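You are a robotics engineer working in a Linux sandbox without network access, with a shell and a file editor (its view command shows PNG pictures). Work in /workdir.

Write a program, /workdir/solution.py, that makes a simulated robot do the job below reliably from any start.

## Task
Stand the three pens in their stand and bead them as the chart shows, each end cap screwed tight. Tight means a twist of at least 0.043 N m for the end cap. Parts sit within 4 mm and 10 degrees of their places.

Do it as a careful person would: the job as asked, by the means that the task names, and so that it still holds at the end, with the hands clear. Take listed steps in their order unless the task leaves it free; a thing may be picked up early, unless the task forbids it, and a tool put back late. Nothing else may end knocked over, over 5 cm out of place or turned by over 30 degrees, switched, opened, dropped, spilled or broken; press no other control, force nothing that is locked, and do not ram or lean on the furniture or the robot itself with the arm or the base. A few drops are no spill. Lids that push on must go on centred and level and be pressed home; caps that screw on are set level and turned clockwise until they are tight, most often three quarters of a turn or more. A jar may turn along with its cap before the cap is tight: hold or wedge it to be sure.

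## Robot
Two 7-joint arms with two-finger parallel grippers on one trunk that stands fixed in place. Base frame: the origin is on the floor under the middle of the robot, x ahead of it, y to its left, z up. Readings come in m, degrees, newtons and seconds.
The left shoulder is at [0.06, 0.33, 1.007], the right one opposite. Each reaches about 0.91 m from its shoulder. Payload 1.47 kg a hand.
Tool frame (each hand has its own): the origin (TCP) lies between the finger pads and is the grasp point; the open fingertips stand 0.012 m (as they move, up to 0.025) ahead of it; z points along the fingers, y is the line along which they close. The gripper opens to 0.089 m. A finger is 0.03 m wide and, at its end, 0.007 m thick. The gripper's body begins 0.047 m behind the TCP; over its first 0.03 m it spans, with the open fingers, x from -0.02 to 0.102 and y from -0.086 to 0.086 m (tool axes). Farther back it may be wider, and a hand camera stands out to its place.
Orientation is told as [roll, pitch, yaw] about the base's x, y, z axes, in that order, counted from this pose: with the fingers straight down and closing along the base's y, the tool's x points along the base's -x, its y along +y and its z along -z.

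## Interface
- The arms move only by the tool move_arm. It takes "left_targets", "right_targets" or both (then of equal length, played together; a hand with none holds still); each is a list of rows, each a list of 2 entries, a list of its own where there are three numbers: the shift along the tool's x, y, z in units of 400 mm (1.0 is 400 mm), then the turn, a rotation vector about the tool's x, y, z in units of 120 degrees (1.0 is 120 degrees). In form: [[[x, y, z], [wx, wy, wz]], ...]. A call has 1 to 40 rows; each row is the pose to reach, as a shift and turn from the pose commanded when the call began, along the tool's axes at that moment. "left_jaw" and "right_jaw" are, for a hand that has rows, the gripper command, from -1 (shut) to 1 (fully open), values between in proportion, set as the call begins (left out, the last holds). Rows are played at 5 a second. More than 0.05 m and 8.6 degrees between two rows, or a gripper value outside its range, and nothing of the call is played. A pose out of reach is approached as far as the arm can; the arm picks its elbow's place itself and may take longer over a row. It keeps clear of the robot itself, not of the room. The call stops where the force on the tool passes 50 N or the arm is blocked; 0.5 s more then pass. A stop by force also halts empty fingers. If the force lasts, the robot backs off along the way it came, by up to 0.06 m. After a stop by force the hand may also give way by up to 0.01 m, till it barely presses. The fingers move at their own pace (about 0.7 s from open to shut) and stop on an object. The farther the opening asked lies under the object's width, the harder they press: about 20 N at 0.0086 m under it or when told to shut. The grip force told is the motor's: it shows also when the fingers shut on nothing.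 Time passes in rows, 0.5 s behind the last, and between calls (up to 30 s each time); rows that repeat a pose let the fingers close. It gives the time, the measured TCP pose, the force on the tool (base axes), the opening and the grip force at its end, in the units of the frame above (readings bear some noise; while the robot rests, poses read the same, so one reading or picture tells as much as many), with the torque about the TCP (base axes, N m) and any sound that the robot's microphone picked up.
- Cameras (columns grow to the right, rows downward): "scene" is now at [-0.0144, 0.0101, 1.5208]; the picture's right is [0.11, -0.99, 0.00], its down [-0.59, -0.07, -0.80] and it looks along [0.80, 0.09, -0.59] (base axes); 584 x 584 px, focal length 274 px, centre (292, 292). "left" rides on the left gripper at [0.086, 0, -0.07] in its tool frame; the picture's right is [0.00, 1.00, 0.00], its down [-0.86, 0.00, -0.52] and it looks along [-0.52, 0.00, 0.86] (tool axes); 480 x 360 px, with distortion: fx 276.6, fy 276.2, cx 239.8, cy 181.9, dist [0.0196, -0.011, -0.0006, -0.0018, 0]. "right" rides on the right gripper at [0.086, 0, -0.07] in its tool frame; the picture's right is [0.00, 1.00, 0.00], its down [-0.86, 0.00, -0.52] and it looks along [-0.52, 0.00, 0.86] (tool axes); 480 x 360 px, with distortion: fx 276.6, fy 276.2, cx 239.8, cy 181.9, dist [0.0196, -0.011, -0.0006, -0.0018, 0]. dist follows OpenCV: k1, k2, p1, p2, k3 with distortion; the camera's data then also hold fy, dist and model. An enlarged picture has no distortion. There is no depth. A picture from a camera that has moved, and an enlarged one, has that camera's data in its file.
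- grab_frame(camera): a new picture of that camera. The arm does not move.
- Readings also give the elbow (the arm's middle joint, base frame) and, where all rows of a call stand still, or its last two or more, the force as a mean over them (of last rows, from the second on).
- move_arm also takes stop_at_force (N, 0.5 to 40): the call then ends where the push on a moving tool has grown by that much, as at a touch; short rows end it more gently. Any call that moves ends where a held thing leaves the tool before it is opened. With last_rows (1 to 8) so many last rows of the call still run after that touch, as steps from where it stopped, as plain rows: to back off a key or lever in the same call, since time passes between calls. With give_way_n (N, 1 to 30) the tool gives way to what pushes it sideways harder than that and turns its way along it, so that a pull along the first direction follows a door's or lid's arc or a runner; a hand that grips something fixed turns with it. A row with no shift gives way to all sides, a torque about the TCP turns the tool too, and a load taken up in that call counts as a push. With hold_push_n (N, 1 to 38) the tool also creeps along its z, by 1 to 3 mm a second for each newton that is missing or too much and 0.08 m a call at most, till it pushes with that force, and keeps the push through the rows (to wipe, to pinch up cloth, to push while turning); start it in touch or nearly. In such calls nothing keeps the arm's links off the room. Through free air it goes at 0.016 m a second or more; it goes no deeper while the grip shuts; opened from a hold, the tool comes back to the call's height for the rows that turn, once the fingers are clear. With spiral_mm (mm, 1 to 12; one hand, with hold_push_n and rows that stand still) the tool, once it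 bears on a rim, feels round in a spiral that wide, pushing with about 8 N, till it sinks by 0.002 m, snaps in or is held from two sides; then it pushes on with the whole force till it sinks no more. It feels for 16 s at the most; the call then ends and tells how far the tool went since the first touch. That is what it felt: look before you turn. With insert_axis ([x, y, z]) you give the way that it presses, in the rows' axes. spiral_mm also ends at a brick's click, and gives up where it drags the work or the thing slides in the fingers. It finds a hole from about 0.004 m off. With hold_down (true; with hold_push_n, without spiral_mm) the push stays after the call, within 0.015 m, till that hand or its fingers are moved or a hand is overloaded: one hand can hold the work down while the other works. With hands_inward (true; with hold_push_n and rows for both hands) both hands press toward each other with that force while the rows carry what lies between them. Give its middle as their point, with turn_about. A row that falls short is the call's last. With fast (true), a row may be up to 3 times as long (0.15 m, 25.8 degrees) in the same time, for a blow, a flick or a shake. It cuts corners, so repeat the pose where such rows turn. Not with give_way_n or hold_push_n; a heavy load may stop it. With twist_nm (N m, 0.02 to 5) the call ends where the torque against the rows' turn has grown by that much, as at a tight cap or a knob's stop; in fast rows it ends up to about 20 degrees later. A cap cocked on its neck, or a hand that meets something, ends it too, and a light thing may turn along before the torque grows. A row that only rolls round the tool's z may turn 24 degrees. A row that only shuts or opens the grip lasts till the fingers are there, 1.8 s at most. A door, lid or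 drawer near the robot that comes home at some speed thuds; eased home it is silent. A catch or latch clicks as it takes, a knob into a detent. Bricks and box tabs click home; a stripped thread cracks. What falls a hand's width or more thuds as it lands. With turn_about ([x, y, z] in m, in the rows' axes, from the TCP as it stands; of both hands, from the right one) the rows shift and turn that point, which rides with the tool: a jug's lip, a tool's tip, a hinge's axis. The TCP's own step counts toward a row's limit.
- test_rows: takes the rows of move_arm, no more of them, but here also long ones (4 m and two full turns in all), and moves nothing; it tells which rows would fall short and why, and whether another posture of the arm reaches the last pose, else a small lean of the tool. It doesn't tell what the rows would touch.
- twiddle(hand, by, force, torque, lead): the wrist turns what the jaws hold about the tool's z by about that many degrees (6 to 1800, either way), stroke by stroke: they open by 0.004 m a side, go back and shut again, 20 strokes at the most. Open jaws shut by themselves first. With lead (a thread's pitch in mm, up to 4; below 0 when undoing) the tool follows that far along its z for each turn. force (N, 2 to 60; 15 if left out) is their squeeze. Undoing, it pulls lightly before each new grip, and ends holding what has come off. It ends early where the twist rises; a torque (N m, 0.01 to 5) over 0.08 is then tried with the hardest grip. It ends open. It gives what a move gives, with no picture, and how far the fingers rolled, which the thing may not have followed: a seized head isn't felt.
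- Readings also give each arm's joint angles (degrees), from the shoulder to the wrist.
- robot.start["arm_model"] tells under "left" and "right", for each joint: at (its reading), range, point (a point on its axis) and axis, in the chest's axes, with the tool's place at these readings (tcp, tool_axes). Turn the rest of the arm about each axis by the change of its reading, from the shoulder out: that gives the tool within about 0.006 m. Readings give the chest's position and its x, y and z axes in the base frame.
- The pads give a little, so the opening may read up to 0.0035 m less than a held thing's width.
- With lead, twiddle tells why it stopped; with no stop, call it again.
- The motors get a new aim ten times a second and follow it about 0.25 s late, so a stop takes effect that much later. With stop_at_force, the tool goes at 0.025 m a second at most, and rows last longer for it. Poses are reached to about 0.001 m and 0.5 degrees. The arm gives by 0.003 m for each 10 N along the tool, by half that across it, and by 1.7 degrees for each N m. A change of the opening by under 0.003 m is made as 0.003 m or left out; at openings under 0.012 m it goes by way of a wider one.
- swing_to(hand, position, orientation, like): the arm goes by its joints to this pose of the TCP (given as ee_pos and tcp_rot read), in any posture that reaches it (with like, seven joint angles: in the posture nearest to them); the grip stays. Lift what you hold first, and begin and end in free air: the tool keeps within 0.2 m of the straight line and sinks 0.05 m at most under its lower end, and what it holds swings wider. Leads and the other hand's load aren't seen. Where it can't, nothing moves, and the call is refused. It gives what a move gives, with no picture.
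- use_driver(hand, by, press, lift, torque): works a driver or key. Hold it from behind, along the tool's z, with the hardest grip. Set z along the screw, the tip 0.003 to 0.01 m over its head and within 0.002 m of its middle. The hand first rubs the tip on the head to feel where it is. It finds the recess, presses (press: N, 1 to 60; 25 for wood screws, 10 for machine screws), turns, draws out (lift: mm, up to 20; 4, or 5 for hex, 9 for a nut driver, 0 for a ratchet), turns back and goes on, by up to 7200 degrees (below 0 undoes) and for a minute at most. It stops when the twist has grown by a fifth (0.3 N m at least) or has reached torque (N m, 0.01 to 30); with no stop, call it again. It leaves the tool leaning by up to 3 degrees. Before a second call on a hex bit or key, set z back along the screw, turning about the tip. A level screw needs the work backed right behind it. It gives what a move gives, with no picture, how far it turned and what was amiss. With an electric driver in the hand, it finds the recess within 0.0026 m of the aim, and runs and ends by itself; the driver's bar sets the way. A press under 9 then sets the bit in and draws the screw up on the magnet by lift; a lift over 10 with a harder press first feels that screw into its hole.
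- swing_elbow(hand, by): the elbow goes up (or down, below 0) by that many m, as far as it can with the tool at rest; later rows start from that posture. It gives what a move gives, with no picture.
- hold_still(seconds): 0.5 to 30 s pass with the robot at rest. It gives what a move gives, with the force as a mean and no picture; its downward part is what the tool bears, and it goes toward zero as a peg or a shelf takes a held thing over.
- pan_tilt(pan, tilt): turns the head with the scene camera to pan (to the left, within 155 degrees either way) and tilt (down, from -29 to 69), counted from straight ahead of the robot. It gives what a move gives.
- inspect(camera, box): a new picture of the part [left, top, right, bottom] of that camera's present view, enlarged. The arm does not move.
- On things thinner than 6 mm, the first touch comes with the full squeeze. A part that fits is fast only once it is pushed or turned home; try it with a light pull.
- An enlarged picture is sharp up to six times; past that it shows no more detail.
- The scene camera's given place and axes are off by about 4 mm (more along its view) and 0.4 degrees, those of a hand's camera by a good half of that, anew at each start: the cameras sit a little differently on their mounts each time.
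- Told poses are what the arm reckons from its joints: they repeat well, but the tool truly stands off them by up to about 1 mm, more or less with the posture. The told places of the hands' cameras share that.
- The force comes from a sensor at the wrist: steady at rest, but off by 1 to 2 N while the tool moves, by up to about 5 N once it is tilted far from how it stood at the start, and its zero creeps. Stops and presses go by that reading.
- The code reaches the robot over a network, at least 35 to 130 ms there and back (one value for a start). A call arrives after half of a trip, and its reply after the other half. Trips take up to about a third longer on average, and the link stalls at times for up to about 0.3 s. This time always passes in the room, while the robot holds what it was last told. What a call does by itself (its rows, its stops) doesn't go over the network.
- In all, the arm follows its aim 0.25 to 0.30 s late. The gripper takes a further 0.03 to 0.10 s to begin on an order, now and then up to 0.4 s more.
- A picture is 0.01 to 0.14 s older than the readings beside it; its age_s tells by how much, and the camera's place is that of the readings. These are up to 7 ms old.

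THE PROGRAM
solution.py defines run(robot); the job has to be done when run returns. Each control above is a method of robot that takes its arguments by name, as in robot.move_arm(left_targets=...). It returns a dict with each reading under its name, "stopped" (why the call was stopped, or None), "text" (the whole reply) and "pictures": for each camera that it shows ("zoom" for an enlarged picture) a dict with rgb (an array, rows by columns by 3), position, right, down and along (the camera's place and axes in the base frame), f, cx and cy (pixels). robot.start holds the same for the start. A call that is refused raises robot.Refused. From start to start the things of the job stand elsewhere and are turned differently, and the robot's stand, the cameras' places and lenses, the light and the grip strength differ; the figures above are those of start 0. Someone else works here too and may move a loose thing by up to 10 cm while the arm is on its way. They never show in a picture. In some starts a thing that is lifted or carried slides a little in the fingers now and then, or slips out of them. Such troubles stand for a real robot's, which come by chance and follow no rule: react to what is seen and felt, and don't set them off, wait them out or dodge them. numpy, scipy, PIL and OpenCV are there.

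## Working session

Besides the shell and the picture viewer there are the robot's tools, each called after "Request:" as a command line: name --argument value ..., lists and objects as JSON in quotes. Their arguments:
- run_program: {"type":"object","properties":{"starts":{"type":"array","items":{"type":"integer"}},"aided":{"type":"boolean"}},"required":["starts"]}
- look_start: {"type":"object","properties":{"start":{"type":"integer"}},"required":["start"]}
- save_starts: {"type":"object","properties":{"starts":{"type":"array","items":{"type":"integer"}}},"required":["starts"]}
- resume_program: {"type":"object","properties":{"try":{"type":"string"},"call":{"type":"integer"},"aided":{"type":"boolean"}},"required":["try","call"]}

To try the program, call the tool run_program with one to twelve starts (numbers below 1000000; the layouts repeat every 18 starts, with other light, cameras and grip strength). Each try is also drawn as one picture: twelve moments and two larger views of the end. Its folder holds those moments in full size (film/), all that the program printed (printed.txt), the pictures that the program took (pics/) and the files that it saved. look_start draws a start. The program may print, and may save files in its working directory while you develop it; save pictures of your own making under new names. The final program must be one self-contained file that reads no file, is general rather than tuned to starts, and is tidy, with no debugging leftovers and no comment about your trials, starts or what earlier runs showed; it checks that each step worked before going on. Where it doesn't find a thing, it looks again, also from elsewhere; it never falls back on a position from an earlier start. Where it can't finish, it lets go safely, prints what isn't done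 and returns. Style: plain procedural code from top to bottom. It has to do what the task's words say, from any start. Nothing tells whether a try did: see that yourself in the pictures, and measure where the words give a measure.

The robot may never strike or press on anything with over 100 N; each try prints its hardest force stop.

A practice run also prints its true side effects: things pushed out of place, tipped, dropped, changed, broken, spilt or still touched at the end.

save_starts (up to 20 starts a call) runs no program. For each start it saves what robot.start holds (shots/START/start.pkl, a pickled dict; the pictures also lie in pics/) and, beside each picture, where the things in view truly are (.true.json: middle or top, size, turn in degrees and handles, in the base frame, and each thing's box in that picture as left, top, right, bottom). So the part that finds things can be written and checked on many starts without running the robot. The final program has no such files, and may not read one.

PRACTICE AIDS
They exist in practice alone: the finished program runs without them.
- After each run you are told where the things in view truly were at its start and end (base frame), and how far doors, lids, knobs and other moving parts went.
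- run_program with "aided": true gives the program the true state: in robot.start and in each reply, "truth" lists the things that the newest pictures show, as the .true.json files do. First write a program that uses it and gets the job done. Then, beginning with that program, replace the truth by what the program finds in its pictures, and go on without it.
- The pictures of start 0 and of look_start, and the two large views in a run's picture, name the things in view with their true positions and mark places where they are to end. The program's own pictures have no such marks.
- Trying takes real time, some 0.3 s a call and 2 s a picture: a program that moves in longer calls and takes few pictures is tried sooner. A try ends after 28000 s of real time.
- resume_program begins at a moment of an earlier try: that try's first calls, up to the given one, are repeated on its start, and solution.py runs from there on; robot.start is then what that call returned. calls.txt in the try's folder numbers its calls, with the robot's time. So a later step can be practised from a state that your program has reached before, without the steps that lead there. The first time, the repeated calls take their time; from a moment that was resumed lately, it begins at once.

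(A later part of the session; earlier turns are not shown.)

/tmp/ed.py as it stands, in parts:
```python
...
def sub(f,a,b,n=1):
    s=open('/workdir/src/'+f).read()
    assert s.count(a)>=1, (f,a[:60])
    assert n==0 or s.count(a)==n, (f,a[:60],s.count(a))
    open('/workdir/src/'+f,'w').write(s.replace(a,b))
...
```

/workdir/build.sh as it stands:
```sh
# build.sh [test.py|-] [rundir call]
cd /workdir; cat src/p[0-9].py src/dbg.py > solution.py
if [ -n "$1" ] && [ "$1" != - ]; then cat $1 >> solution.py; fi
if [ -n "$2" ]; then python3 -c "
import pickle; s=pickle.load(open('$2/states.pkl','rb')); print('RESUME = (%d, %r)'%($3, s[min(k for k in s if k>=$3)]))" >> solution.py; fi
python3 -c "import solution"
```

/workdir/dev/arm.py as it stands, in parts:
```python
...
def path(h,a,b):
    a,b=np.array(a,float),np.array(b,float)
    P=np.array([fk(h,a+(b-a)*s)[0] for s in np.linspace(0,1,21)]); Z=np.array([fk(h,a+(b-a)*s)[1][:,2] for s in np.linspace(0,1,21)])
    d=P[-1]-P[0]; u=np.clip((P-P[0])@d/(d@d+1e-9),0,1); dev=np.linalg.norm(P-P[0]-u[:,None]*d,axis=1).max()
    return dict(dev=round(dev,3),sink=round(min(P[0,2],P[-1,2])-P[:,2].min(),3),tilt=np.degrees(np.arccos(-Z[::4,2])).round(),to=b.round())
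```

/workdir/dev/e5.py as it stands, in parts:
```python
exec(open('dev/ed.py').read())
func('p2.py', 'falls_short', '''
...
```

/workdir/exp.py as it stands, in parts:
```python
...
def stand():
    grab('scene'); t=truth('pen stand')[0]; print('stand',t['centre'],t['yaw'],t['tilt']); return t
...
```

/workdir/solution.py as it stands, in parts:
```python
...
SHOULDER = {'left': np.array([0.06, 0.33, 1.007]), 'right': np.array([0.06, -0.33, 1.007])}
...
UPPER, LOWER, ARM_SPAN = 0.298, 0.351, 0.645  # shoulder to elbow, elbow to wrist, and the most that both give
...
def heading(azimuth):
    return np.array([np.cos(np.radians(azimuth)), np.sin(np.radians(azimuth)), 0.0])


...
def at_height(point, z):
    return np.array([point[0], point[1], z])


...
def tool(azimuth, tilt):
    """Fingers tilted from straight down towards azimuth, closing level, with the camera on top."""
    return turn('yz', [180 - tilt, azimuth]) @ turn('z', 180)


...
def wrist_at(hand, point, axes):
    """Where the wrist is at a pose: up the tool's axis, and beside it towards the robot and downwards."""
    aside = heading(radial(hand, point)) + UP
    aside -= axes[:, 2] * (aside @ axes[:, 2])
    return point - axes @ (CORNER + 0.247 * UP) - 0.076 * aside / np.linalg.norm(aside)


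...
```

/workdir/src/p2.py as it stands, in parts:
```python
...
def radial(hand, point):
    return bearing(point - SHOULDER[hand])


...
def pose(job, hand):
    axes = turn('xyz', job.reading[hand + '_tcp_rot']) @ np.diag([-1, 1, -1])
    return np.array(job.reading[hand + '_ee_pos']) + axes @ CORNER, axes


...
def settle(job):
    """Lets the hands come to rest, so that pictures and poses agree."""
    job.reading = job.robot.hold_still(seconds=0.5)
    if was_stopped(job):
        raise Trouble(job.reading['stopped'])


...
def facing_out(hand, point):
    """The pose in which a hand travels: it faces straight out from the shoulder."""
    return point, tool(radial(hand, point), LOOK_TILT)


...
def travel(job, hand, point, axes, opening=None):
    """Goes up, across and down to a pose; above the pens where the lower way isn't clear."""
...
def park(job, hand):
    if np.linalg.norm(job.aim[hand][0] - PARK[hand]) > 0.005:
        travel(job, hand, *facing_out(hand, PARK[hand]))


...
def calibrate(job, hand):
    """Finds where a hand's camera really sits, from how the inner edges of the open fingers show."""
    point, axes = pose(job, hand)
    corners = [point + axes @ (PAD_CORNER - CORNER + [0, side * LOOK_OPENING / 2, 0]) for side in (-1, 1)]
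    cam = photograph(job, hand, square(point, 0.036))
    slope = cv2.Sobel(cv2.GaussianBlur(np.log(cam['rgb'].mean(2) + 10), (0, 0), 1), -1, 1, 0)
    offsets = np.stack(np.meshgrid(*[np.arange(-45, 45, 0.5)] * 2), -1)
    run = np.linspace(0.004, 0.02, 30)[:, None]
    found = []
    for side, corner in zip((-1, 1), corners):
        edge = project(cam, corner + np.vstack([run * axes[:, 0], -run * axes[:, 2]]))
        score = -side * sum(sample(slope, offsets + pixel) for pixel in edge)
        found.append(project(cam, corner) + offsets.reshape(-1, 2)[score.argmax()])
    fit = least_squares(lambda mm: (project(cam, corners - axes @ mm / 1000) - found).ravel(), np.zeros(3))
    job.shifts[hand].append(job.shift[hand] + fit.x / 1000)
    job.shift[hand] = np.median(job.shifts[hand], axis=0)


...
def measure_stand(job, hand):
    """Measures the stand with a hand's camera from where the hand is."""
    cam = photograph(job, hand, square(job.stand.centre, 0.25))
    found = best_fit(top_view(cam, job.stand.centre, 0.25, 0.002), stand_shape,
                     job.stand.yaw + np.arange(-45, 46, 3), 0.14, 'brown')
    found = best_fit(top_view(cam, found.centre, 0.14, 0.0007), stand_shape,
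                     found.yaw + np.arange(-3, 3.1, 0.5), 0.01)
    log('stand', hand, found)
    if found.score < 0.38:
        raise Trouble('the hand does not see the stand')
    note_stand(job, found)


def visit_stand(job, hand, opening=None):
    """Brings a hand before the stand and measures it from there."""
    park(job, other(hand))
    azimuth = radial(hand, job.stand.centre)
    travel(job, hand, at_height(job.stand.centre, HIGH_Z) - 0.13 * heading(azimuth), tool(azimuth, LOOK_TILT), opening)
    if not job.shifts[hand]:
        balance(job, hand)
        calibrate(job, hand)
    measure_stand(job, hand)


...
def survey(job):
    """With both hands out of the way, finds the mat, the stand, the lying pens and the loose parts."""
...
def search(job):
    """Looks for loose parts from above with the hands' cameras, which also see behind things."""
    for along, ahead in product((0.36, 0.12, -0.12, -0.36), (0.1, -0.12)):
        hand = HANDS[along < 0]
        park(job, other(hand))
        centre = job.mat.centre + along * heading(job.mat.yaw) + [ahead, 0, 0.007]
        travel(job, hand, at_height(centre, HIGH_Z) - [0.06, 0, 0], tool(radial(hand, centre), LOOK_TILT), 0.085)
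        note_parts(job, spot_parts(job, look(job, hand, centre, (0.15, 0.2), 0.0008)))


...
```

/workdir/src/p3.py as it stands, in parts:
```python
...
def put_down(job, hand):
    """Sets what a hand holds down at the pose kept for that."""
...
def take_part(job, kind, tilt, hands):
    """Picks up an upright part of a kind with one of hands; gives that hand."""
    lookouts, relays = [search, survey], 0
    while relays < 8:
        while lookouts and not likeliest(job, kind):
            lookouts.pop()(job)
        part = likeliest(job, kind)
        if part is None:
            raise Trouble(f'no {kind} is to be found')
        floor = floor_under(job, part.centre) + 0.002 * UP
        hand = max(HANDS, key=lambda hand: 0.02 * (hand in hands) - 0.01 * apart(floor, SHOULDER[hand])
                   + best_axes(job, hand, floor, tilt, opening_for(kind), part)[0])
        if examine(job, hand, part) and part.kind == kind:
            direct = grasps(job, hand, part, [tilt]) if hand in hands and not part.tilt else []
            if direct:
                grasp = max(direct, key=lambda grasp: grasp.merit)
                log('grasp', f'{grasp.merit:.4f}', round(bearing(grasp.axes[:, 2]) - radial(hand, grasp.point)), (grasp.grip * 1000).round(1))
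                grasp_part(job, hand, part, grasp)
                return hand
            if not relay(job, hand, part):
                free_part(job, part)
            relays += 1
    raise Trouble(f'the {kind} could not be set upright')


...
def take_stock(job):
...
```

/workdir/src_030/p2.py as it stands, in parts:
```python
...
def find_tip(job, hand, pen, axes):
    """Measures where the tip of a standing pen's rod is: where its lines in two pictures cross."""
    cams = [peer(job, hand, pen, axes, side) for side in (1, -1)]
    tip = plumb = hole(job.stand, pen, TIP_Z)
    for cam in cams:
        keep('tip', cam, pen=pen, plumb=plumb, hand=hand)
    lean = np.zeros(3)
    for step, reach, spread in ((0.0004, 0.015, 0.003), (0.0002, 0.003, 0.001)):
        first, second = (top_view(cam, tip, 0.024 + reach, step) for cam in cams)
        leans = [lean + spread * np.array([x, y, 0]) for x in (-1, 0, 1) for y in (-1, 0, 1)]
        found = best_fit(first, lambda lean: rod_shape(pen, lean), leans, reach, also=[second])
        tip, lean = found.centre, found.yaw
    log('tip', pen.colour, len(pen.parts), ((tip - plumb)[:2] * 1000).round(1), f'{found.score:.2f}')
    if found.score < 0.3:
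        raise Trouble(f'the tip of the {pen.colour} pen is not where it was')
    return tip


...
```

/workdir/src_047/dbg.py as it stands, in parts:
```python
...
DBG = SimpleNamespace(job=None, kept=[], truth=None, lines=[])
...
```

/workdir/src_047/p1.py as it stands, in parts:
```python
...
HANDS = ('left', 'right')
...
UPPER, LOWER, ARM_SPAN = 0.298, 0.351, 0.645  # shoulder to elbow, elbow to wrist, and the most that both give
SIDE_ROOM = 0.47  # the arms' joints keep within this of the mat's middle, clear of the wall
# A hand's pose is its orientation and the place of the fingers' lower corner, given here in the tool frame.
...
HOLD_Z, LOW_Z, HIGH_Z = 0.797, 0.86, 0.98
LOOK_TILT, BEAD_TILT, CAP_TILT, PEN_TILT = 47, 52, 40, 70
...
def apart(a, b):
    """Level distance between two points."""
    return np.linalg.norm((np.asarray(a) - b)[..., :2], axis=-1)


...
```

```bash
cd /workdir && sh build.sh && cat > dev/sing.py <<'E'
import sys; sys.path.insert(0,'/workdir')
from solution import *
def q(r,z,tilt,hand='right'):
    point=at_height(SHOULDER[hand]+r*heading(20),z); axes=tool(20,tilt)
    wrist = wrist_at(hand, point, axes) - SHOULDER[hand]
    span = np.linalg.norm(wrist)
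    lift = np.arcsin(wrist[2] / span) + np.arccos((UPPER ** 2 + span ** 2 - LOWER ** 2) / (2 * UPPER * span))
    bend = np.arccos((span ** 2 - UPPER ** 2 - LOWER ** 2) / (2 * UPPER * LOWER))
    s, e = 80 - np.degrees(lift), 23 + np.degrees(bend)
    return s,180-tilt-s-e
for z,t in [(0.98,47),(0.98,40),(0.98,35),(0.98,30),(1.0,47),(1.03,47),(1.06,47),(0.951,52),(0.91,52),(0.951,40),(1.0,40),(0.98,70),(0.86,47)]:
    print(z,t,' '.join('%4.0f/%-4.0f'%q(r,z,t) for r in np.arange(0.5,0.72,0.025)))
E
python3 dev/sing.py; grep -h "swing" runs/049*/moves.txt | sed -n 8,24p | cut -c1-110
```

```text
0.98 47  -18/-1    -13/-2     -8/-2     -3/-1      1/-1      5/0      10/2      14/3      18/5   
0.98 40  -17/11    -12/11     -7/11     -3/11      2/12      6/13     11/14     15/16     20/18  
0.98 35  -16/19    -11/19     -6/19     -1/20      3/20      8/21     12/23     17/25     21/27  
0.98 30  -14/27     -9/27     -4/27      1/28      5/29     10/30     14/32     19/33     24/36  
1.0 47  -20/3     -15/2     -10/2      -5/2      -1/3       4/4       8/5      12/6      17/8   
1.03 47  -23/9     -18/8     -13/8      -8/8      -3/8       1/9       6/9      10/11     15/12  
1.06 47  -25/15    -20/14    -15/13    -10/13     -5/13     -1/13      4/14      9/15     13/17  
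0.951 52  -13/-17    -8/-17    -3/-16     1/-16     5/-15     9/-13    13/-12    17/-10    21/-8  
0.91 52   -4/-26    -0/-26     4/-25     7/-23    11/-22    15/-20    18/-18    22/-16    26/-14 
0.951 40  -14/5      -9/5      -4/5       0/6       4/7       9/8      13/10     17/11     22/13  
1.0 40  -19/15    -14/14     -9/14     -4/14      0/15      5/16      9/17     14/19     18/20  
0.98 70   -5/-48    -1/-48     3/-47     6/-45    10/-44    13/-42    17/-40    20/-38    24/-36 
0.86 47    4/-27     7/-26    11/-24    14/-23    17/-21    21/-18    24/-16    27/-14    31/-11 
#59 68 swing right [ 0.588 -0.139  1.009] q[ 15  -5   6 138   5  -1  -5] e[ 0.09 -0.32  1.3 ] F[-1.1, -2.7, 0.
#70 82 swing right [ 0.611 -0.332  0.888] q[  0  12   0 145   0 -24   0] e[ 0.17 -0.33  1.28] F[-1.2, -0.4, 0.
#74 88 swing right [ 0.587 -0.136  1.008] q[ 15  -4   6 138   6  -1  -5] e[ 0.09 -0.32  1.3 ] F[-1.3, 0.0, 0.1
#85 102 swing right [ 0.612 -0.333  0.889] q[ -1  12   1 144   0 -23   0] e[ 0.17 -0.33  1.28] F[-1.0, -0.9, 0
#89 109 swing right [ 0.588 -0.137  1.008] q[ 14  -4   7 138   6  -1  -5] e[ 0.09 -0.32  1.3 ] F[-0.2, -2.8, 0
#100 123 swing right [ 0.611 -0.333  0.888] q[  1  12  -1 145   1 -23   0] e[ 0.17 -0.33  1.28] F[-1.3, -0.1, 
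#104 130 swing right [ 0.645 -0.116  1.009] q[ 20   6   0 126  -1   1   1] e[ 0.14 -0.3   1.29] F[-1.2, -0.4, 
#115 142 swing right [ 0.612 -0.333  0.888] q[  0  12  -1 145  -2 -23   2] e[ 0.17 -0.33  1.28] F[-0.8, -0.3, 
#119 148 swing right [ 0.644 -0.115  1.009] q[ 20   6   0 126  -2   1   2] e[ 0.14 -0.3   1.29] F[-1.5, 0.5, 0
#130 160 swing right [ 0.612 -0.333  0.888] q[  2  12  -3 145  -4 -24   3] e[ 0.17 -0.33  1.28] F[-1.0, 0.2, 0
#141 176 swing right [ 0.567 -0.369  1.027] q[ -4 -17   0 147   1   3   0] e[ 0.03 -0.33  1.3 ] F[-0.9, -0.4, 
```

```bash
cd /workdir && python3 - <<'E'
exec(open('dev/ed.py').read())
sub('p1.py',"SIDE_ROOM = 0.47 ","SWAY_REACH = 0.59  # a hand that travels high at this reach has upper arm and wrist both straight, and sways\nSIDE_ROOM = 0.47 ")
sub('p2.py','''def visit_stand(job, hand, opening=None):''','''def lookout(hand, target, back):
    """A high pose some way back from a target, at a reach where the arm stands steady."""
    beyond = apart(target, SHOULDER[hand]) - back - SWAY_REACH
    reach = SWAY_REACH + np.copysign(max(abs(beyond), 0.045), beyond)
    return facing_out(hand, at_height(SHOULDER[hand] + reach * heading(radial(hand, target)), HIGH_Z))


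def visit_stand(job, hand, opening=None):''')
sub('p2.py','''    azimuth = radial(hand, job.stand.centre)
    travel(job, hand, at_height(job.stand.centre, HIGH_Z) - 0.13 * heading(azimuth), tool(azimuth, LOOK_TILT), opening)
''','''    travel(job, hand, *lookout(hand, job.stand.centre, 0.13), opening)
''')
sub('p2.py','''        travel(job, hand, at_height(centre, HIGH_Z) - [0.06, 0, 0], tool(radial(hand, centre), LOOK_TILT), 0.085)
''','''        travel(job, hand, *lookout(hand, centre, 0.06), 0.085)
''')
sub('p2.py',"if found.score < 0.38:","if found.score < 0.3:")
sub('p3.py',"lookouts, relays = [search, survey], 0","looks, relays = [search, survey], 0")
sub('p3.py',"while lookouts and not","while looks and not")
sub('p3.py',"lookouts.pop()(job)","looks.pop()(job)")
E
cat > dev/t_ring.py <<'E'

def TEST(job):
    take_stock(job); survey(job)
    print([round(float(apart(job.stand.centre, SHOULDER[h])), 3) for h in HANDS])
    hand = take_part(job, 'blue barrel', BEAD_TILT, ['right'])
    start = job.aim[hand]
    for radius in (0.545, 0.545, 0.545, 0.635):
        point = at_height(SHOULDER[hand] + radius * heading(20), HIGH_Z)
        travel(job, hand, point, tool(20, 47))
        o = []
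        for _ in range(3):
            measure_stand(job, hand); o.append((round(job.stand.centre[1] * 1000), round(pose(job, hand)[0][1] * 1000, 1), job.reading['right_contact_force'][1], DBG.lines[-1][-12:-6]))
            settle(job)
        print(radius, DBG.moves[-1].split('q')[1][:32], str(o).replace('np.float64', ''))
        travel(job, hand, *start)
    put_down(job, hand); park(job, hand)
    job.parts = []
    search(job)
    print(DBG.lines[-1][:300], len(job.parts))
E
sh build.sh dev/t_ring.py; ls runs | tail -5
```

```text
047_start141
047_start153
047_start171
048_start135
049_start135
```

Request:
run_program --starts '[135]'

```text
start 135: the program ran to its end; ended at 201 s after 155 calls; force stops 0; side effects: none; picture: runs/050_start135/film.png
truly, at the start (base frame, m): pen stand middle [0.803, -0.124, 0.771], turned 173.0 degrees; pink pen middle [0.753, 0.212, 0.771], turned 0.0 degrees; pink round bead middle [0.772, -0.34, 0.758], turned -91.0 degrees; gold spacer bead middle [0.568, 0.181, 0.754], turned -127.0 degrees; white cube bead middle [0.621, -0.383, 0.757], turned -90.0 degrees; gold spacer bead middle [0.623, -0.183, 0.754], turned -130.0 degrees; pink round bead middle [0.576, 0.363, 0.748], turned 72.0 degrees; teal pen middle [0.797, 0.212, 0.771], turned 0.0 degrees; gold spacer bead middle [0.75, -0.224, 0.754], turned -40.0 degrees; teal round bead middle [0.664, 0.142, 0.758], turned -153.0 degrees; yellow cube bead middle [0.673, -0.383, 0.757], turned -90.0 degrees; white round bead middle [0.621, -0.273, 0.758], turned -59.0 degrees; gold spacer bead middle [0.75, -0.276, 0.754], turned 35.0 degrees; purple pen middle [0.709, 0.212, 0.771], turned 0.0 degrees; purple round bead middle [0.673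, -0.333, 0.758], turned -90.0 degrees; blue barrel bead middle [0.621, -0.333, 0.762], turned -90.0 degrees
truly, at the end (base frame, m): pen stand middle [0.803, -0.124, 0.771], turned 173.0 degrees; pink pen middle [0.753, 0.212, 0.771], turned 0.0 degrees; pink round bead middle [0.772, -0.34, 0.758], turned -91.0 degrees; gold spacer bead middle [0.568, 0.181, 0.754], turned -127.0 degrees; white cube bead middle [0.621, -0.383, 0.757], turned -90.0 degrees; gold spacer bead middle [0.623, -0.183, 0.754], turned -130.0 degrees; pink round bead middle [0.576, 0.363, 0.748], turned 72.0 degrees; teal pen middle [0.797, 0.212, 0.771], turned 0.0 degrees; gold spacer bead middle [0.75, -0.224, 0.754], turned -40.0 degrees; teal round bead middle [0.664, 0.142, 0.758], turned -153.0 degrees; yellow cube bead middle [0.673, -0.383, 0.757], turned -90.0 degrees; white round bead middle [0.621, -0.273, 0.758], turned -59.0 degrees; gold spacer bead middle [0.75, -0.276, 0.754], turned 35.0 degrees; purple pen middle [0.709, 0.212, 0.771], turned 0.0 degrees; purple round bead middle [0.673, -0.333, 0.758], turned -90.0 degrees; blue barrel bead middle [0.621, -0.333, 0.762], turned -90.0 degrees
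[0.87, 0.771]
0.545 [ 17  -9   3 143   3  -1  -3] e[ [(-122, (-143.6), -0.3, 's0.53 '), (-122, (-143.6), -0.3, 's0.53 '), (-122, (-143.6), -0.4, 's0.53 ')]
0.545 [ 18  -9   3 143   5  -1  -4] e[ [(-123, (-143.9), -0.2, 's0.53 '), (-123, (-143.9), -0.1, 's0.53 '), (-123, (-143.9), -0.2, 's0.53 ')]
0.545 [ 16  -9   5 143   5  -1  -4] e[ [(-122, (-143.7), -0.2, 's0.53 '), (-122, (-143.6), -0.2, 's0.53 '), (-122, (-143.6), -0.1, 's0.53 ')]
0.635 [ 20   7   0 125   2   1  -1] e[ [(-122, (-113.2), -0.3, 's0.48 '), (-122, (-113.2), -0.3, 's0.48 '), (-122, (-113.2), -0.3, 's0.48 ')]
201 #155 parts white cube [784. 467. 748.] 0.35; white cube [768. 131. 758.] 0.29; white cube [848. 310. 758.] 0.27; white round [550. 312. 749.] 0.63; teal round [664. 144. 759.] 0.52; gold spacer [569. 182. 755.] 0.51; pink round [577. 363. 749.] 0.48; white cube [568. 467. 748.] 0.37; end cap [56 42
done -0.3491 [(0, False), (0, False), (0, False)]
```

```bash
cd /workdir && cp -r src src_050 && python3 dev/final.py && cp final.py solution.py && python3 -c "import solution"
```

```text
unused top: set()
unused attrs: set()
1422 lines
```

```bash
cd /workdir && python3 - <<'E'
exec(open('dev/ed.py').read())
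sub('p2.py',"    run = np.linspace(0.004, 0.02, 30)[:, None]","    along = np.linspace(0.004, 0.02, 30)[:, None]")
sub('p2.py',"np.vstack([run * axes[:, 0], -run * axes[:, 2]])","np.vstack([along * axes[:, 0], -along * axes[:, 2]])")
E
python3 dev/final.py && cp final.py solution.py && python3 -c "import solution" && grep -n "log\b\|DBG\|keep(" solution.py | head
```

```text
unused top: {'run'}
unused attrs: set()
1422 lines
157:    fine, coarse = (cv2.GaussianBlur(np.log(rgb + 15), (0, 0), blur) for blur in (1.2, 2.5))
564:    slope = cv2.Sobel(cv2.GaussianBlur(np.log(cam['rgb'].mean(2) + 10), (0, 0), 1), -1, 1, 0)
745:            light = np.log(view.rgb[..., 2] + 15)
994:    mottle = np.log(view.rgb.max(2) + 15)[apart(view.points, found.centre) < 0.0045].std()
```

Request:
run_program --starts '[186,187,188,189,190,191,192,193,194,195]'

```text
start 186: the program ran to its end; ended at 1576 s after 1002 calls; force stops 0; side effects: none; picture: runs/051_start186/film.png
truly, at the start (base frame, m): pen stand middle [0.798, -0.068, 0.771], turned -90.0 degrees; pink pen middle [0.753, 0.212, 0.771], turned 0.0 degrees; pink round bead middle [0.732, -0.412, 0.758], turned 65.0 degrees; gold spacer bead middle [0.612, 0.141, 0.754], turned -163.0 degrees; white cube bead middle [0.621, -0.383, 0.757], turned -90.0 degrees; gold spacer bead middle [0.699, -0.19, 0.754], turned 112.0 degrees; pink round bead middle [0.657, 0.181, 0.758], turned 13.0 degrees; teal pen middle [0.797, 0.212, 0.771], turned 0.0 degrees; gold spacer bead middle [0.615, -0.196, 0.754], turned -76.0 degrees; teal round bead middle [0.537, 0.139, 0.748], turned 18.0 degrees; yellow cube bead middle [0.673, -0.383, 0.757], turned -90.0 degrees; white round bead middle [0.654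, -0.184, 0.758], turned 146.0 degrees; gold spacer bead middle [0.743, -0.197, 0.754], turned 178.0 degrees; purple pen middle [0.709, 0.212, 0.771], turned 0.0 degrees; purple round bead middle [0.673, -0.333, 0.758], turned -90.0 degrees; blue barrel bead middle [0.621, -0.333, 0.762], turned -90.0 degrees
truly, at the end (base frame, m): pen stand middle [0.799, -0.064, 0.771], turned -90.0 degrees; pink pen middle [0.8, -0.001, 0.833], turned -28.0 degrees; gold spacer bead middle [0.801, -0.004, 0.883], turned -174.0 degrees; gold spacer bead middle [0.802, -0.064, 0.842], turned 130.0 degrees; pink round bead middle [0.802, -0.004, 0.895], turned 10.0 degrees; teal pen middle [0.801, -0.064, 0.833], turned -55.0 degrees; gold spacer bead middle [0.804, -0.063, 0.899], turned -75.0 degrees; teal round bead middle [0.802, -0.063, 0.855], turned -18.0 degrees; yellow cube bead middle [0.803, -0.063, 0.871], turned -81.0 degrees; white round bead middle [0.803, -0.063, 0.887], turned 136.0 degrees; gold spacer bead middle [0.797, -0.127, 0.899], turned 158.0 degrees; purple pen middle [0.798, -0.129, 0.833], turned -34.0 degrees; purple round bead middle [0.798, -0.128, 0.846], turned -81.0 degrees; blue barrel bead middle [0.797, -0.128, 0.866], turned -104.0 degrees; white round bead middle [0.797, -0.128, 0.887], turned -33.0 degrees; gold spacer bead middle [0.801, -0.003, 0.859], turned -96.0 degrees
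The three pens stand beaded, with their end caps tight.

start 187: the program ran to its end; ended at 1563 s after 1002 calls; force stops 0; side effects: none; picture: runs/051_start187/film.png
truly, at the start (base frame, m): pen stand middle [0.798, -0.068, 0.771], turned -90.0 degrees; pink pen middle [0.753, 0.212, 0.771], turned 0.0 degrees; pink round bead middle [0.713, -0.429, 0.758], turned -165.0 degrees; gold spacer bead middle [0.66, 0.192, 0.754], turned -113.0 degrees; white cube bead middle [0.621, -0.383, 0.757], turned -90.0 degrees; gold spacer bead middle [0.695, -0.174, 0.754], turned -146.0 degrees; pink round bead middle [0.602, 0.307, 0.758], turned 142.0 degrees; teal pen middle [0.797, 0.212, 0.771], turned 0.0 degrees; gold spacer bead middle [0.609, -0.176, 0.754], turned 67.0 degrees; teal round bead middle [0.668, 0.126, 0.758], turned 16.0 degrees; yellow cube bead middle [0.673, -0.383, 0.757], turned -90.0 degrees; white round bead middle [0.668, -0.245, 0.758], turned 103.0 degrees; gold spacer bead middle [0.637, -0.287, 0.754], turned 36.0 degrees; purple pen middle [0.709, 0.212, 0.771], turned 0.0 degrees; purple round bead middle [0.673, -0.333, 0.758], turned -90.0 degrees; blue barrel bead middle [0.621, -0.333, 0.762], turned -90.0 degrees
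truly, at the end (base frame, m): pen stand middle [0.801, -0.062, 0.771], turned -90.0 degrees; pink pen middle [0.799, 0.002, 0.833], turned -19.0 degrees; gold spacer bead middle [0.8, -0.125, 0.899], turned -178.0 degrees; pink round bead middle [0.799, 0.002, 0.846], turned 124.0 degrees; teal pen middle [0.803, -0.063, 0.833], turned -52.0 degrees; gold spacer bead middle [0.806, -0.064, 0.899], turned 57.0 degrees; teal round bead middle [0.804, -0.063, 0.855], turned 0.0 degrees; yellow cube bead middle [0.805, -0.063, 0.871], turned -78.0 degrees; white round bead middle [0.806, -0.063, 0.887], turned 106.0 degrees; gold spacer bead middle [0.797, 0.001, 0.883], turned 98.0 degrees; purple pen middle [0.801, -0.126, 0.833], turned -37.0 degrees; purple round bead middle [0.8, -0.126, 0.846], turned -82.0 degrees; blue barrel bead middle [0.8, -0.126, 0.866], turned -82.0 degrees; white round bead middle [0.8, -0.125, 0.887], turned -34.0 degrees; gold spacer bead middle [0.804, -0.063, 0.842], turned 8.0 degrees; end cap middle [0.8, -0.124, 0.912], turned 153.0 degrees
The three pens stand beaded, with their end caps tight.

start 188: the program ran to its end; ended at 1554 s after 1017 calls; force stops 0; side effects: none; picture: runs/051_start188/film.png
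truly, at the start (base frame, m): pen stand middle [0.798, -0.018, 0.771], turned -90.0 degrees; pink pen middle [0.753, 0.262, 0.771], turned 0.0 degrees; pink round bead middle [0.737, -0.37, 0.758], turned -82.0 degrees; gold spacer bead middle [0.59, 0.09, 0.754], turned 73.0 degrees; white cube bead middle [0.621, -0.333, 0.757], turned -90.0 degrees; gold spacer bead middle [0.756, -0.197, 0.754], turned -119.0 degrees; pink round bead middle [0.553, 0.356, 0.748], turned 143.0 degrees; teal pen middle [0.797, 0.262, 0.771], turned 0.0 degrees; gold spacer bead middle [0.703, -0.132, 0.754], turned -50.0 degrees; teal round bead middle [0.62, 0.153, 0.758], turned -131.0 degrees; yellow cube bead middle [0.673, -0.333, 0.757], turned -90.0 degrees; white round bead middle [0.641, -0.144, 0.758], turned -96.0 degrees; gold spacer bead middle [0.759, -0.149, 0.754], turned -46.0 degrees; purple pen middle [0.709, 0.262, 0.771], turned 0.0 degrees; purple round bead middle [0.673, -0.283, 0.758], turned -90.0 degrees; blue barrel bead middle [0.621, -0.283, 0.762], turned -90.0 degrees
truly, at the end (base frame, m): pen stand middle [0.794, -0.016, 0.771], turned -91.0 degrees; pink pen middle [0.794, 0.05, 0.833], turned -16.0 degrees; gold spacer bead middle [0.79, -0.08, 0.899], turned 62.0 degrees; gold spacer bead middle [0.793, 0.05, 0.859], turned -103.0 degrees; pink round bead middle [0.791, 0.051, 0.895], turned 128.0 degrees; teal pen middle [0.795, -0.014, 0.833], turned -72.0 degrees; teal round bead middle [0.796, -0.013, 0.855], turned -165.0 degrees; yellow cube bead middle [0.796, -0.012, 0.871], turned -103.0 degrees; white round bead middle [0.797, -0.011, 0.887], turned -129.0 degrees; purple pen middle [0.792, -0.08, 0.833], turned -31.0 degrees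; purple round bead middle [0.791, -0.08, 0.846], turned -74.0 degrees; blue barrel bead middle [0.791, -0.08, 0.866], turned -74.0 degrees; white round bead middle [0.791, -0.08, 0.887], turned 40.0 degrees; gold spacer bead middle [0.796, -0.013, 0.842], turned 22.0 degrees; end cap middle [0.791, -0.079, 0.912], turned 152.0 degrees; end cap middle [0.797, -0.011, 0.912], turned -165.0 degrees
The three pens stand beaded, with their end caps tight.

start 189: the program ran to its end; ended at 1793 s after 1109 calls; force stops 0; side effects: none; picture: runs/051_start189/film.png
truly, at the start (base frame, m): pen stand middle [0.803, -0.124, 0.771], turned 173.0 degrees; pink pen middle [0.753, 0.212, 0.771], turned 0.0 degrees; pink round bead middle [0.772, -0.34, 0.758], turned -91.0 degrees; gold spacer bead middle [0.568, 0.181, 0.754], turned -127.0 degrees; white cube bead middle [0.621, -0.383, 0.757], turned -90.0 degrees; gold spacer bead middle [0.623, -0.183, 0.754], turned -130.0 degrees; pink round bead middle [0.576, 0.363, 0.748], turned 72.0 degrees; teal pen middle [0.797, 0.212, 0.771], turned 0.0 degrees; gold spacer bead middle [0.75, -0.224, 0.754], turned -40.0 degrees; teal round bead middle [0.664, 0.142, 0.758], turned -153.0 degrees; yellow cube bead middle [0.673, -0.383, 0.757], turned -90.0 degrees; white round bead middle [0.621, -0.273, 0.758], turned -59.0 degrees; gold spacer bead middle [0.75, -0.276, 0.754], turned 35.0 degrees; purple pen middle [0.709, 0.212, 0.771], turned 0.0 degrees; purple round bead middle [0.673, -0.333, 0.758], turned -90.0 degrees; blue barrel bead middle [0.621, -0.333, 0.762], turned -90.0 degrees
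truly, at the end (base frame, m): pen stand middle [0.777, -0.127, 0.771], turned 177.0 degrees; pink pen middle [0.843, -0.131, 0.833], turned -56.0 degrees; pink round bead middle [0.846, -0.131, 0.895], turned -18.0 degrees; gold spacer bead middle [0.713, -0.119, 0.899], turned -161.0 degrees; white cube bead middle [0.845, -0.131, 0.871], turned -21.0 degrees; gold spacer bead middle [0.781, -0.125, 0.899], turned -58.0 degrees; pink round bead middle [0.844, -0.131, 0.846], turned -32.0 degrees; teal pen middle [0.778, -0.126, 0.833], turned -55.0 degrees; gold spacer bead middle [0.845, -0.131, 0.883], turned 25.0 degrees; teal round bead middle [0.78, -0.126, 0.855], turned 174.0 degrees; yellow cube bead middle [0.78, -0.126, 0.871], turned -22.0 degrees; white round bead middle [0.781, -0.125, 0.887], turned -2.0 degrees; gold spacer bead middle [0.844, -0.131, 0.859], turned 105.0 degrees; purple pen middle [0.713, -0.122, 0.833], turned -52.0 degrees; purple round bead middle [0.712, -0.121, 0.846], turned -86.0 degrees; blue barrel bead middle [0.713, -0.12, 0.866], turned -86.0 degrees
The three pens stand beaded, with their end caps tight.

start 190: the program ran to its end; ended at 1653 s after 1013 calls; force stops 0; side effects: none; picture: runs/051_start190/film.png
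truly, at the start (base frame, m): pen stand middle [0.771, 0.027, 0.771], turned 94.0 degrees; pink pen middle [0.753, 0.312, 0.771], turned 0.0 degrees; pink round bead middle [0.73, -0.226, 0.758], turned 119.0 degrees; gold spacer bead middle [0.666, 0.168, 0.754], turned -16.0 degrees; white cube bead middle [0.621, -0.283, 0.757], turned -90.0 degrees; gold spacer bead middle [0.732, -0.103, 0.754], turned 66.0 degrees; pink round bead middle [0.624, 0.441, 0.748], turned -15.0 degrees; teal pen middle [0.797, 0.312, 0.771], turned 0.0 degrees; gold spacer bead middle [0.635, -0.079, 0.754], turned 112.0 degrees; teal round bead middle [0.617, 0.148, 0.758], turned -42.0 degrees; yellow cube bead middle [0.673, -0.283, 0.757], turned -90.0 degrees; white round bead middle [0.647, -0.167, 0.758], turned -10.0 degrees; gold spacer bead middle [0.71, -0.138, 0.754], turned -176.0 degrees; purple pen middle [0.709, 0.312, 0.771], turned 0.0 degrees; purple round bead middle [0.673, -0.233, 0.758], turned -90.0 degrees; blue barrel bead middle [0.621, -0.233, 0.762], turned -90.0 degrees
truly, at the end (base frame, m): pen stand middle [0.768, 0.027, 0.771], turned 94.0 degrees; pink pen middle [0.761, 0.091, 0.833], turned -19.0 degrees; pink round bead middle [0.758, 0.089, 0.895], turned 123.0 degrees; gold spacer bead middle [0.759, 0.09, 0.859], turned 11.0 degrees; gold spacer bead middle [0.769, -0.038, 0.899], turned 85.0 degrees; pink round bead middle [0.76, 0.09, 0.846], turned -9.0 degrees; teal pen middle [0.765, 0.026, 0.833], turned -40.0 degrees; gold spacer bead middle [0.762, 0.025, 0.899], turned 119.0 degrees; teal round bead middle [0.765, 0.026, 0.855], turned -46.0 degrees; yellow cube bead middle [0.764, 0.026, 0.871], turned -64.0 degrees;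 white round bead middle [0.77, -0.038, 0.887], turned -17.0 degrees; gold spacer bead middle [0.758, 0.09, 0.883], turned 180.0 degrees; purple pen middle [0.771, -0.037, 0.833], turned -30.0 degrees; purple round bead middle [0.771, -0.037, 0.846], turned -72.0 degrees; blue barrel bead middle [0.77, -0.038, 0.866], turned -85.0 degrees; white round bead middle [0.763, 0.025, 0.887], turned -118.0 degrees
The three pens stand beaded, with their end caps tight.

start 191: the program ran to its end; ended at 1741 s after 1121 calls; force stops 0; side effects: none; picture: runs/051_start191/film.png
truly, at the start (base frame, m): pen stand middle [0.808, -0.021, 0.771], turned -91.0 degrees; pink pen middle [0.769, 0.26, 0.771], turned -1.0 degrees; pink round bead middle [0.759, -0.376, 0.758], turned -100.0 degrees; gold spacer bead middle [0.648, 0.234, 0.754], turned -179.0 degrees; white cube bead middle [0.625, -0.333, 0.757], turned -91.0 degrees; gold spacer bead middle [0.624, -0.137, 0.754], turned 134.0 degrees; pink round bead middle [0.545, 0.308, 0.748], turned 178.0 degrees; teal pen middle [0.813, 0.259, 0.771], turned -1.0 degrees; gold spacer bead middle [0.67, -0.228, 0.754], turned -81.0 degrees; teal round bead middle [0.555, 0.361, 0.748], turned -68.0 degrees; yellow cube bead middle [0.677, -0.334, 0.757], turned -91.0 degrees; white round bead middle [0.628, -0.183, 0.758], turned -91.0 degrees; gold spacer bead middle [0.617, -0.234, 0.754], turned -55.0 degrees; purple pen middle [0.725, 0.261, 0.771], turned -1.0 degrees; purple round bead middle [0.678, -0.284, 0.758], turned -91.0 degrees; blue barrel bead middle [0.626, -0.283, 0.762], turned -91.0 degrees
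truly, at the end (base frame, m): pen stand middle [0.809, -0.016, 0.771], turned -91.0 degrees; pink pen middle [0.809, 0.05, 0.833], turned -12.0 degrees; gold spacer bead middle [0.807, 0.051, 0.883], turned 173.0 degrees; gold spacer bead middle [0.804, -0.018, 0.899], turned 152.0 degrees; pink round bead middle [0.806, 0.051, 0.895], turned 177.0 degrees; teal pen middle [0.807, -0.017, 0.833], turned -50.0 degrees; gold spacer bead middle [0.808, 0.051, 0.859], turned -63.0 degrees; teal round bead middle [0.806, -0.017, 0.855], turned -100.0 degrees; yellow cube bead middle [0.805, -0.018, 0.871], turned -70.0 degrees; white round bead middle [0.805, -0.018, 0.887], turned -79.0 degrees; gold spacer bead middle [0.807, -0.017, 0.842], turned -13.0 degrees; purple pen middle [0.807, -0.08, 0.833], turned -37.0 degrees; purple round bead middle [0.806, -0.081, 0.846], turned -73.0 degrees; blue barrel bead middle [0.806, -0.08, 0.866], turned -102.0 degrees; white round bead middle [0.806, -0.08, 0.887], turned -133.0 degrees; gold spacer bead middle [0.806, -0.08, 0.899], turned -52.0 degrees
At 217 s: the right hand was stopped on its way up
At 354 s: the fingers missed the gold spacer
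The three pens stand beaded, with their end caps tight.

start 192: the program ran to its end; ended at 1743 s after 1156 calls; force stops 0; side effects: none; picture: runs/051_start192/film.png
truly, at the start (base frame, m): pen stand middle [0.79, 0.002, 0.771], turned 43.0 degrees; pink pen middle [0.753, 0.312, 0.771], turned 0.0 degrees; pink round bead middle [0.717, -0.23, 0.758], turned -178.0 degrees; gold spacer bead middle [0.565, 0.429, 0.744], turned 13.0 degrees; white cube bead middle [0.621, -0.283, 0.757], turned -90.0 degrees; gold spacer bead middle [0.626, -0.169, 0.754], turned 11.0 degrees; pink round bead middle [0.641, 0.442, 0.748], turned -80.0 degrees; teal pen middle [0.797, 0.312, 0.771], turned 0.0 degrees; gold spacer bead middle [0.634, -0.117, 0.754], turned -106.0 degrees; teal round bead middle [0.661, 0.197, 0.758], turned -54.0 degrees; yellow cube bead middle [0.673, -0.283, 0.757], turned -90.0 degrees; white round bead middle [0.659, -0.077, 0.758], turned -170.0 degrees; gold spacer bead middle [0.716, -0.156, 0.754], turned -23.0 degrees; purple pen middle [0.709, 0.312, 0.771], turned 0.0 degrees; purple round bead middle [0.673, -0.233, 0.758], turned -90.0 degrees; blue barrel bead middle [0.621, -0.233, 0.762], turned -90.0 degrees
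truly, at the end (base frame, m): pen stand middle [0.768, 0.017, 0.771], turned 57.0 degrees; pink pen middle [0.802, 0.071, 0.833], turned -26.0 degrees; pink round bead middle [0.801, 0.072, 0.846], turned 169.0 degrees; gold spacer bead middle [0.728, -0.039, 0.899], turned 37.0 degrees; white cube bead middle [0.8, 0.072, 0.871], turned -95.0 degrees; gold spacer bead middle [0.8, 0.072, 0.859], turned -2.0 degrees; pink round bead middle [0.799, 0.071, 0.895], turned -52.0 degrees; teal pen middle [0.767, 0.018, 0.833], turned -23.0 degrees; gold spacer bead middle [0.767, 0.018, 0.842], turned -122.0 degrees; teal round bead middle [0.766, 0.018, 0.855], turned -57.0 degrees; yellow cube bead middle [0.766, 0.019, 0.871], turned -82.0 degrees; white round bead middle [0.728, -0.039, 0.886], turned -167.0 degrees; gold spacer bead middle [0.799, 0.071, 0.883], turned -39.0 degrees; purple pen middle [0.73, -0.038, 0.833], turned -33.0 degrees; purple round bead middle [0.729, -0.038, 0.846], turned -69.0 degrees; blue barrel bead middle [0.729, -0.039, 0.866], turned -87.0 degrees
The three pens stand beaded, with their end caps tight.

start 193: the program ran to its end; ended at 1642 s after 1009 calls; force stops 0; side effects: none; picture: runs/051_start193/film.png
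truly, at the start (base frame, m): pen stand middle [0.798, 0.032, 0.771], turned -90.0 degrees; pink pen middle [0.753, 0.312, 0.771], turned 0.0 degrees; pink round bead middle [0.725, -0.283, 0.758], turned -90.0 degrees; gold spacer bead middle [0.638, 0.451, 0.744], turned -62.0 degrees; white cube bead middle [0.621, -0.283, 0.757], turned -90.0 degrees; gold spacer bead middle [0.71, -0.076, 0.754], turned -67.0 degrees; pink round bead middle [0.54, 0.232, 0.748], turned 12.0 degrees; teal pen middle [0.797, 0.312, 0.771], turned 0.0 degrees; gold spacer bead middle [0.621, -0.099, 0.754], turned 31.0 degrees; teal round bead middle [0.639, 0.151, 0.758], turned -153.0 degrees; yellow cube bead middle [0.673, -0.283, 0.757], turned -90.0 degrees; white round bead middle [0.795, -0.157, 0.758], turned -151.0 degrees; gold spacer bead middle [0.703, -0.136, 0.754], turned -121.0 degrees; purple pen middle [0.709, 0.312, 0.771], turned 0.0 degrees; purple round bead middle [0.673, -0.233, 0.758], turned -90.0 degrees; blue barrel bead middle [0.621, -0.233, 0.762], turned -90.0 degrees
truly, at the end (base frame, m): pen stand middle [0.797, 0.035, 0.771], turned -89.0 degrees; pink pen middle [0.795, 0.098, 0.833], turned -11.0 degrees; gold spacer bead middle [0.797, -0.03, 0.899], turned -81.0 degrees; pink round bead middle [0.793, 0.097, 0.895], turned 6.0 degrees; teal pen middle [0.795, 0.034, 0.833], turned -19.0 degrees; gold spacer bead middle [0.792, 0.032, 0.899], turned 44.0 degrees; teal round bead middle [0.794, 0.033, 0.855], turned -140.0 degrees; yellow cube bead middle [0.794, 0.033, 0.871], turned -53.0 degrees; white round bead middle [0.793, 0.033, 0.887], turned -123.0 degrees; gold spacer bead middle [0.795, 0.097, 0.859], turned -102.0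 degrees; purple pen middle [0.798, -0.03, 0.833], turned -32.0 degrees; purple round bead middle [0.797, -0.03, 0.846], turned -79.0 degrees; blue barrel bead middle [0.797, -0.03, 0.866], turned -91.0 degrees; white round bead middle [0.797, -0.03, 0.887], turned -42.0 degrees; gold spacer bead middle [0.795, 0.034, 0.842], turned 147.0 degrees; end cap middle [0.793, 0.097, 0.912], turned 95.0 degrees
The three pens stand beaded, with their end caps tight.

start 194: the program ran to its end; ended at 1609 s after 1007 calls; force stops 0; side effects: none; picture: runs/051_start194/film.png
truly, at the start (base frame, m): pen stand middle [0.798, -0.018, 0.771], turned -90.0 degrees; pink pen middle [0.753, 0.262, 0.771], turned 0.0 degrees; pink round bead middle [0.727, -0.369, 0.758], turned 158.0 degrees; gold spacer bead middle [0.535, 0.32, 0.744], turned 167.0 degrees; white cube bead middle [0.621, -0.333, 0.757], turned -90.0 degrees; gold spacer bead middle [0.821, -0.15, 0.754], turned -123.0 degrees; pink round bead middle [0.599, 0.198, 0.758], turned 9.0 degrees; teal pen middle [0.797, 0.262, 0.771], turned 0.0 degrees; gold spacer bead middle [0.632, -0.211, 0.754], turned -81.0 degrees; teal round bead middle [0.625, 0.293, 0.758], turned 142.0 degrees; yellow cube bead middle [0.673, -0.333, 0.757], turned -90.0 degrees; white round bead middle [0.643, -0.163, 0.758], turned -10.0 degrees; gold spacer bead middle [0.702, -0.142, 0.754], turned -24.0 degrees; purple pen middle [0.709, 0.262, 0.771], turned 0.0 degrees; purple round bead middle [0.673, -0.283, 0.758], turned -90.0 degrees; blue barrel bead middle [0.621, -0.283, 0.762], turned -90.0 degrees
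truly, at the end (base frame, m): pen stand middle [0.798, -0.013, 0.771], turned -90.0 degrees; pink pen middle [0.799, 0.053, 0.833], turned -17.0 degrees; gold spacer bead middle [0.794, -0.078, 0.899], turned 129.0 degrees; pink round bead middle [0.802, 0.054, 0.895], turned 5.0 degrees; teal pen middle [0.796, -0.012, 0.833], turned -54.0 degrees; gold spacer bead middle [0.795, -0.011, 0.842], turned -75.0 degrees; teal round bead middle [0.794, -0.012, 0.855], turned 113.0 degrees; yellow cube bead middle [0.794, -0.011, 0.871], turned -74.0 degrees; white round bead middle [0.793, -0.011, 0.887], turned -15.0 degrees; gold spacer bead middle [0.801, 0.054, 0.859], turned 0.0 degrees; purple pen middle [0.796, -0.078, 0.833], turned -36.0 degrees; purple round bead middle [0.795, -0.078, 0.846], turned -81.0 degrees; blue barrel bead middle [0.795, -0.078, 0.866], turned -81.0 degrees; white round bead middle [0.794, -0.078, 0.887], turned 39.0 degrees; gold spacer bead middle [0.802, 0.054, 0.883], turned 140.0 degrees; end cap middle [0.794, -0.078, 0.912], turned -122.0 degrees
The three pens stand beaded, with their end caps tight.

start 195: the program ran to its end; ended at 1790 s after 1124 calls; force stops 0; side effects: none; picture: runs/051_start195/film.png
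truly, at the start (base frame, m): pen stand middle [0.798, -0.018, 0.771], turned -90.0 degrees; pink pen middle [0.753, 0.262, 0.771], turned 0.0 degrees; pink round bead middle [0.74, -0.384, 0.758], turned -49.0 degrees; gold spacer bead middle [0.66, 0.172, 0.754], turned -85.0 degrees; white cube bead middle [0.621, -0.333, 0.757], turned -90.0 degrees; gold spacer bead middle [0.619, -0.228, 0.754], turned 15.0 degrees; pink round bead middle [0.543, 0.168, 0.749], turned -62.0 degrees; teal pen middle [0.797, 0.262, 0.771], turned 0.0 degrees; gold spacer bead middle [0.664, -0.153, 0.754], turned 95.0 degrees; teal round bead middle [0.59, 0.107, 0.758], turned -66.0 degrees; yellow cube bead middle [0.673, -0.333, 0.757], turned -90.0 degrees; white round bead middle [0.695, -0.193, 0.758], turned -1.0 degrees; gold spacer bead middle [0.763, -0.194, 0.754], turned -108.0 degrees; purple pen middle [0.709, 0.262, 0.771], turned 0.0 degrees; purple round bead middle [0.673, -0.283, 0.758], turned -90.0 degrees; blue barrel bead middle [0.621, -0.283, 0.762], turned -90.0 degrees
truly, at the end (base frame, m): pen stand middle [0.797, -0.019, 0.771], turned -91.0 degrees; pink pen middle [0.796, 0.045, 0.833], turned -15.0 degrees; gold spacer bead middle [0.796, 0.045, 0.859], turned -86.0 degrees; gold spacer bead middle [0.798, -0.021, 0.842], turned 10.0 degrees; pink round bead middle [0.794, 0.044, 0.895], turned 177.0 degrees; teal pen middle [0.798, -0.02, 0.833], turned -58.0 degrees; gold spacer bead middle [0.799, -0.023, 0.899], turned 117.0 degrees; teal round bead middle [0.799, -0.022, 0.855], turned -75.0 degrees; yellow cube bead middle [0.799, -0.022, 0.871], turned -80.0 degrees; white round bead middle [0.799, -0.023, 0.887], turned -1.0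 degrees; gold spacer bead middle [0.794, 0.044, 0.883], turned -72.0 degrees; purple pen middle [0.797, -0.083, 0.833], turned -42.0 degrees; purple round bead middle [0.798, -0.083, 0.846], turned -84.0 degrees; blue barrel bead middle [0.798, -0.083, 0.866], turned -84.0 degrees; white round bead middle [0.799, -0.083, 0.887], turned -39.0 degrees; gold spacer bead middle [0.799, -0.083, 0.899], turned 42.0 degrees
At 222 s: the right hand was stopped on its way up
The three pens stand beaded, with their end caps tight.
```

```bash
cd /workdir && ls runs/051_start191 runs/051_start191/film && python3 -c "
from PIL import Image; print(Image.open('runs/051_start191/film.png').size)" && head -3 runs/051_start191/calls.txt | cut -c1-300 && awk '{print}' runs/051_start191/calls.txt | sed -n 140,175p | cut -c1-200
```

```text
runs/051_start191:
calls.txt
film
film.png
pics
printed.txt
solution.py

runs/051_start191/film:
00_0s.png
01_46s.png
02_96s.png
03_158s.png
04_250s.png
05_384s.png
06_617s.png
07_766s.png
08_947s.png
09_1166s.png
10_1436s.png
11_1741s.png
(1280, 1000)
1 3.7 s swing_to
2 7.3 s swing_to
3 8.4 s pan_tilt
140 221.9 s swing_to
141 223.5 s move_arm
142 224.6 s hold_still
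143 224.7 s inspect
144 225.6 s inspect
145 226.4 s inspect
146 226.9 s inspect
147 227.8 s inspect
148 228.8 s inspect
149 229.8 s inspect
150 230.7 s inspect
151 233.5 s swing_to
152 235.7 s move_arm
153 236.8 s hold_still
154 236.9 s inspect
155 237.1 s inspect
156 242.7 s move_arm
157 245.3 s move_arm
158 246.3 s move_arm
159 247.7 s move_arm
160 249.8 s move_arm
161 251.9 s swing_to
162 255.7 s move_arm
163 256.8 s hold_still
164 258.1 s move_arm
165 259.3 s move_arm
166 260.3 s move_arm
167 261.5 s move_arm
168 264.6 s move_arm
169 265.4 s swing_to
170 267.6 s move_arm
171 268.7 s hold_still
172 268.8 s inspect
173 275.6 s move_arm
174 276.4 s swing_to
175 279.6 s move_arm
```

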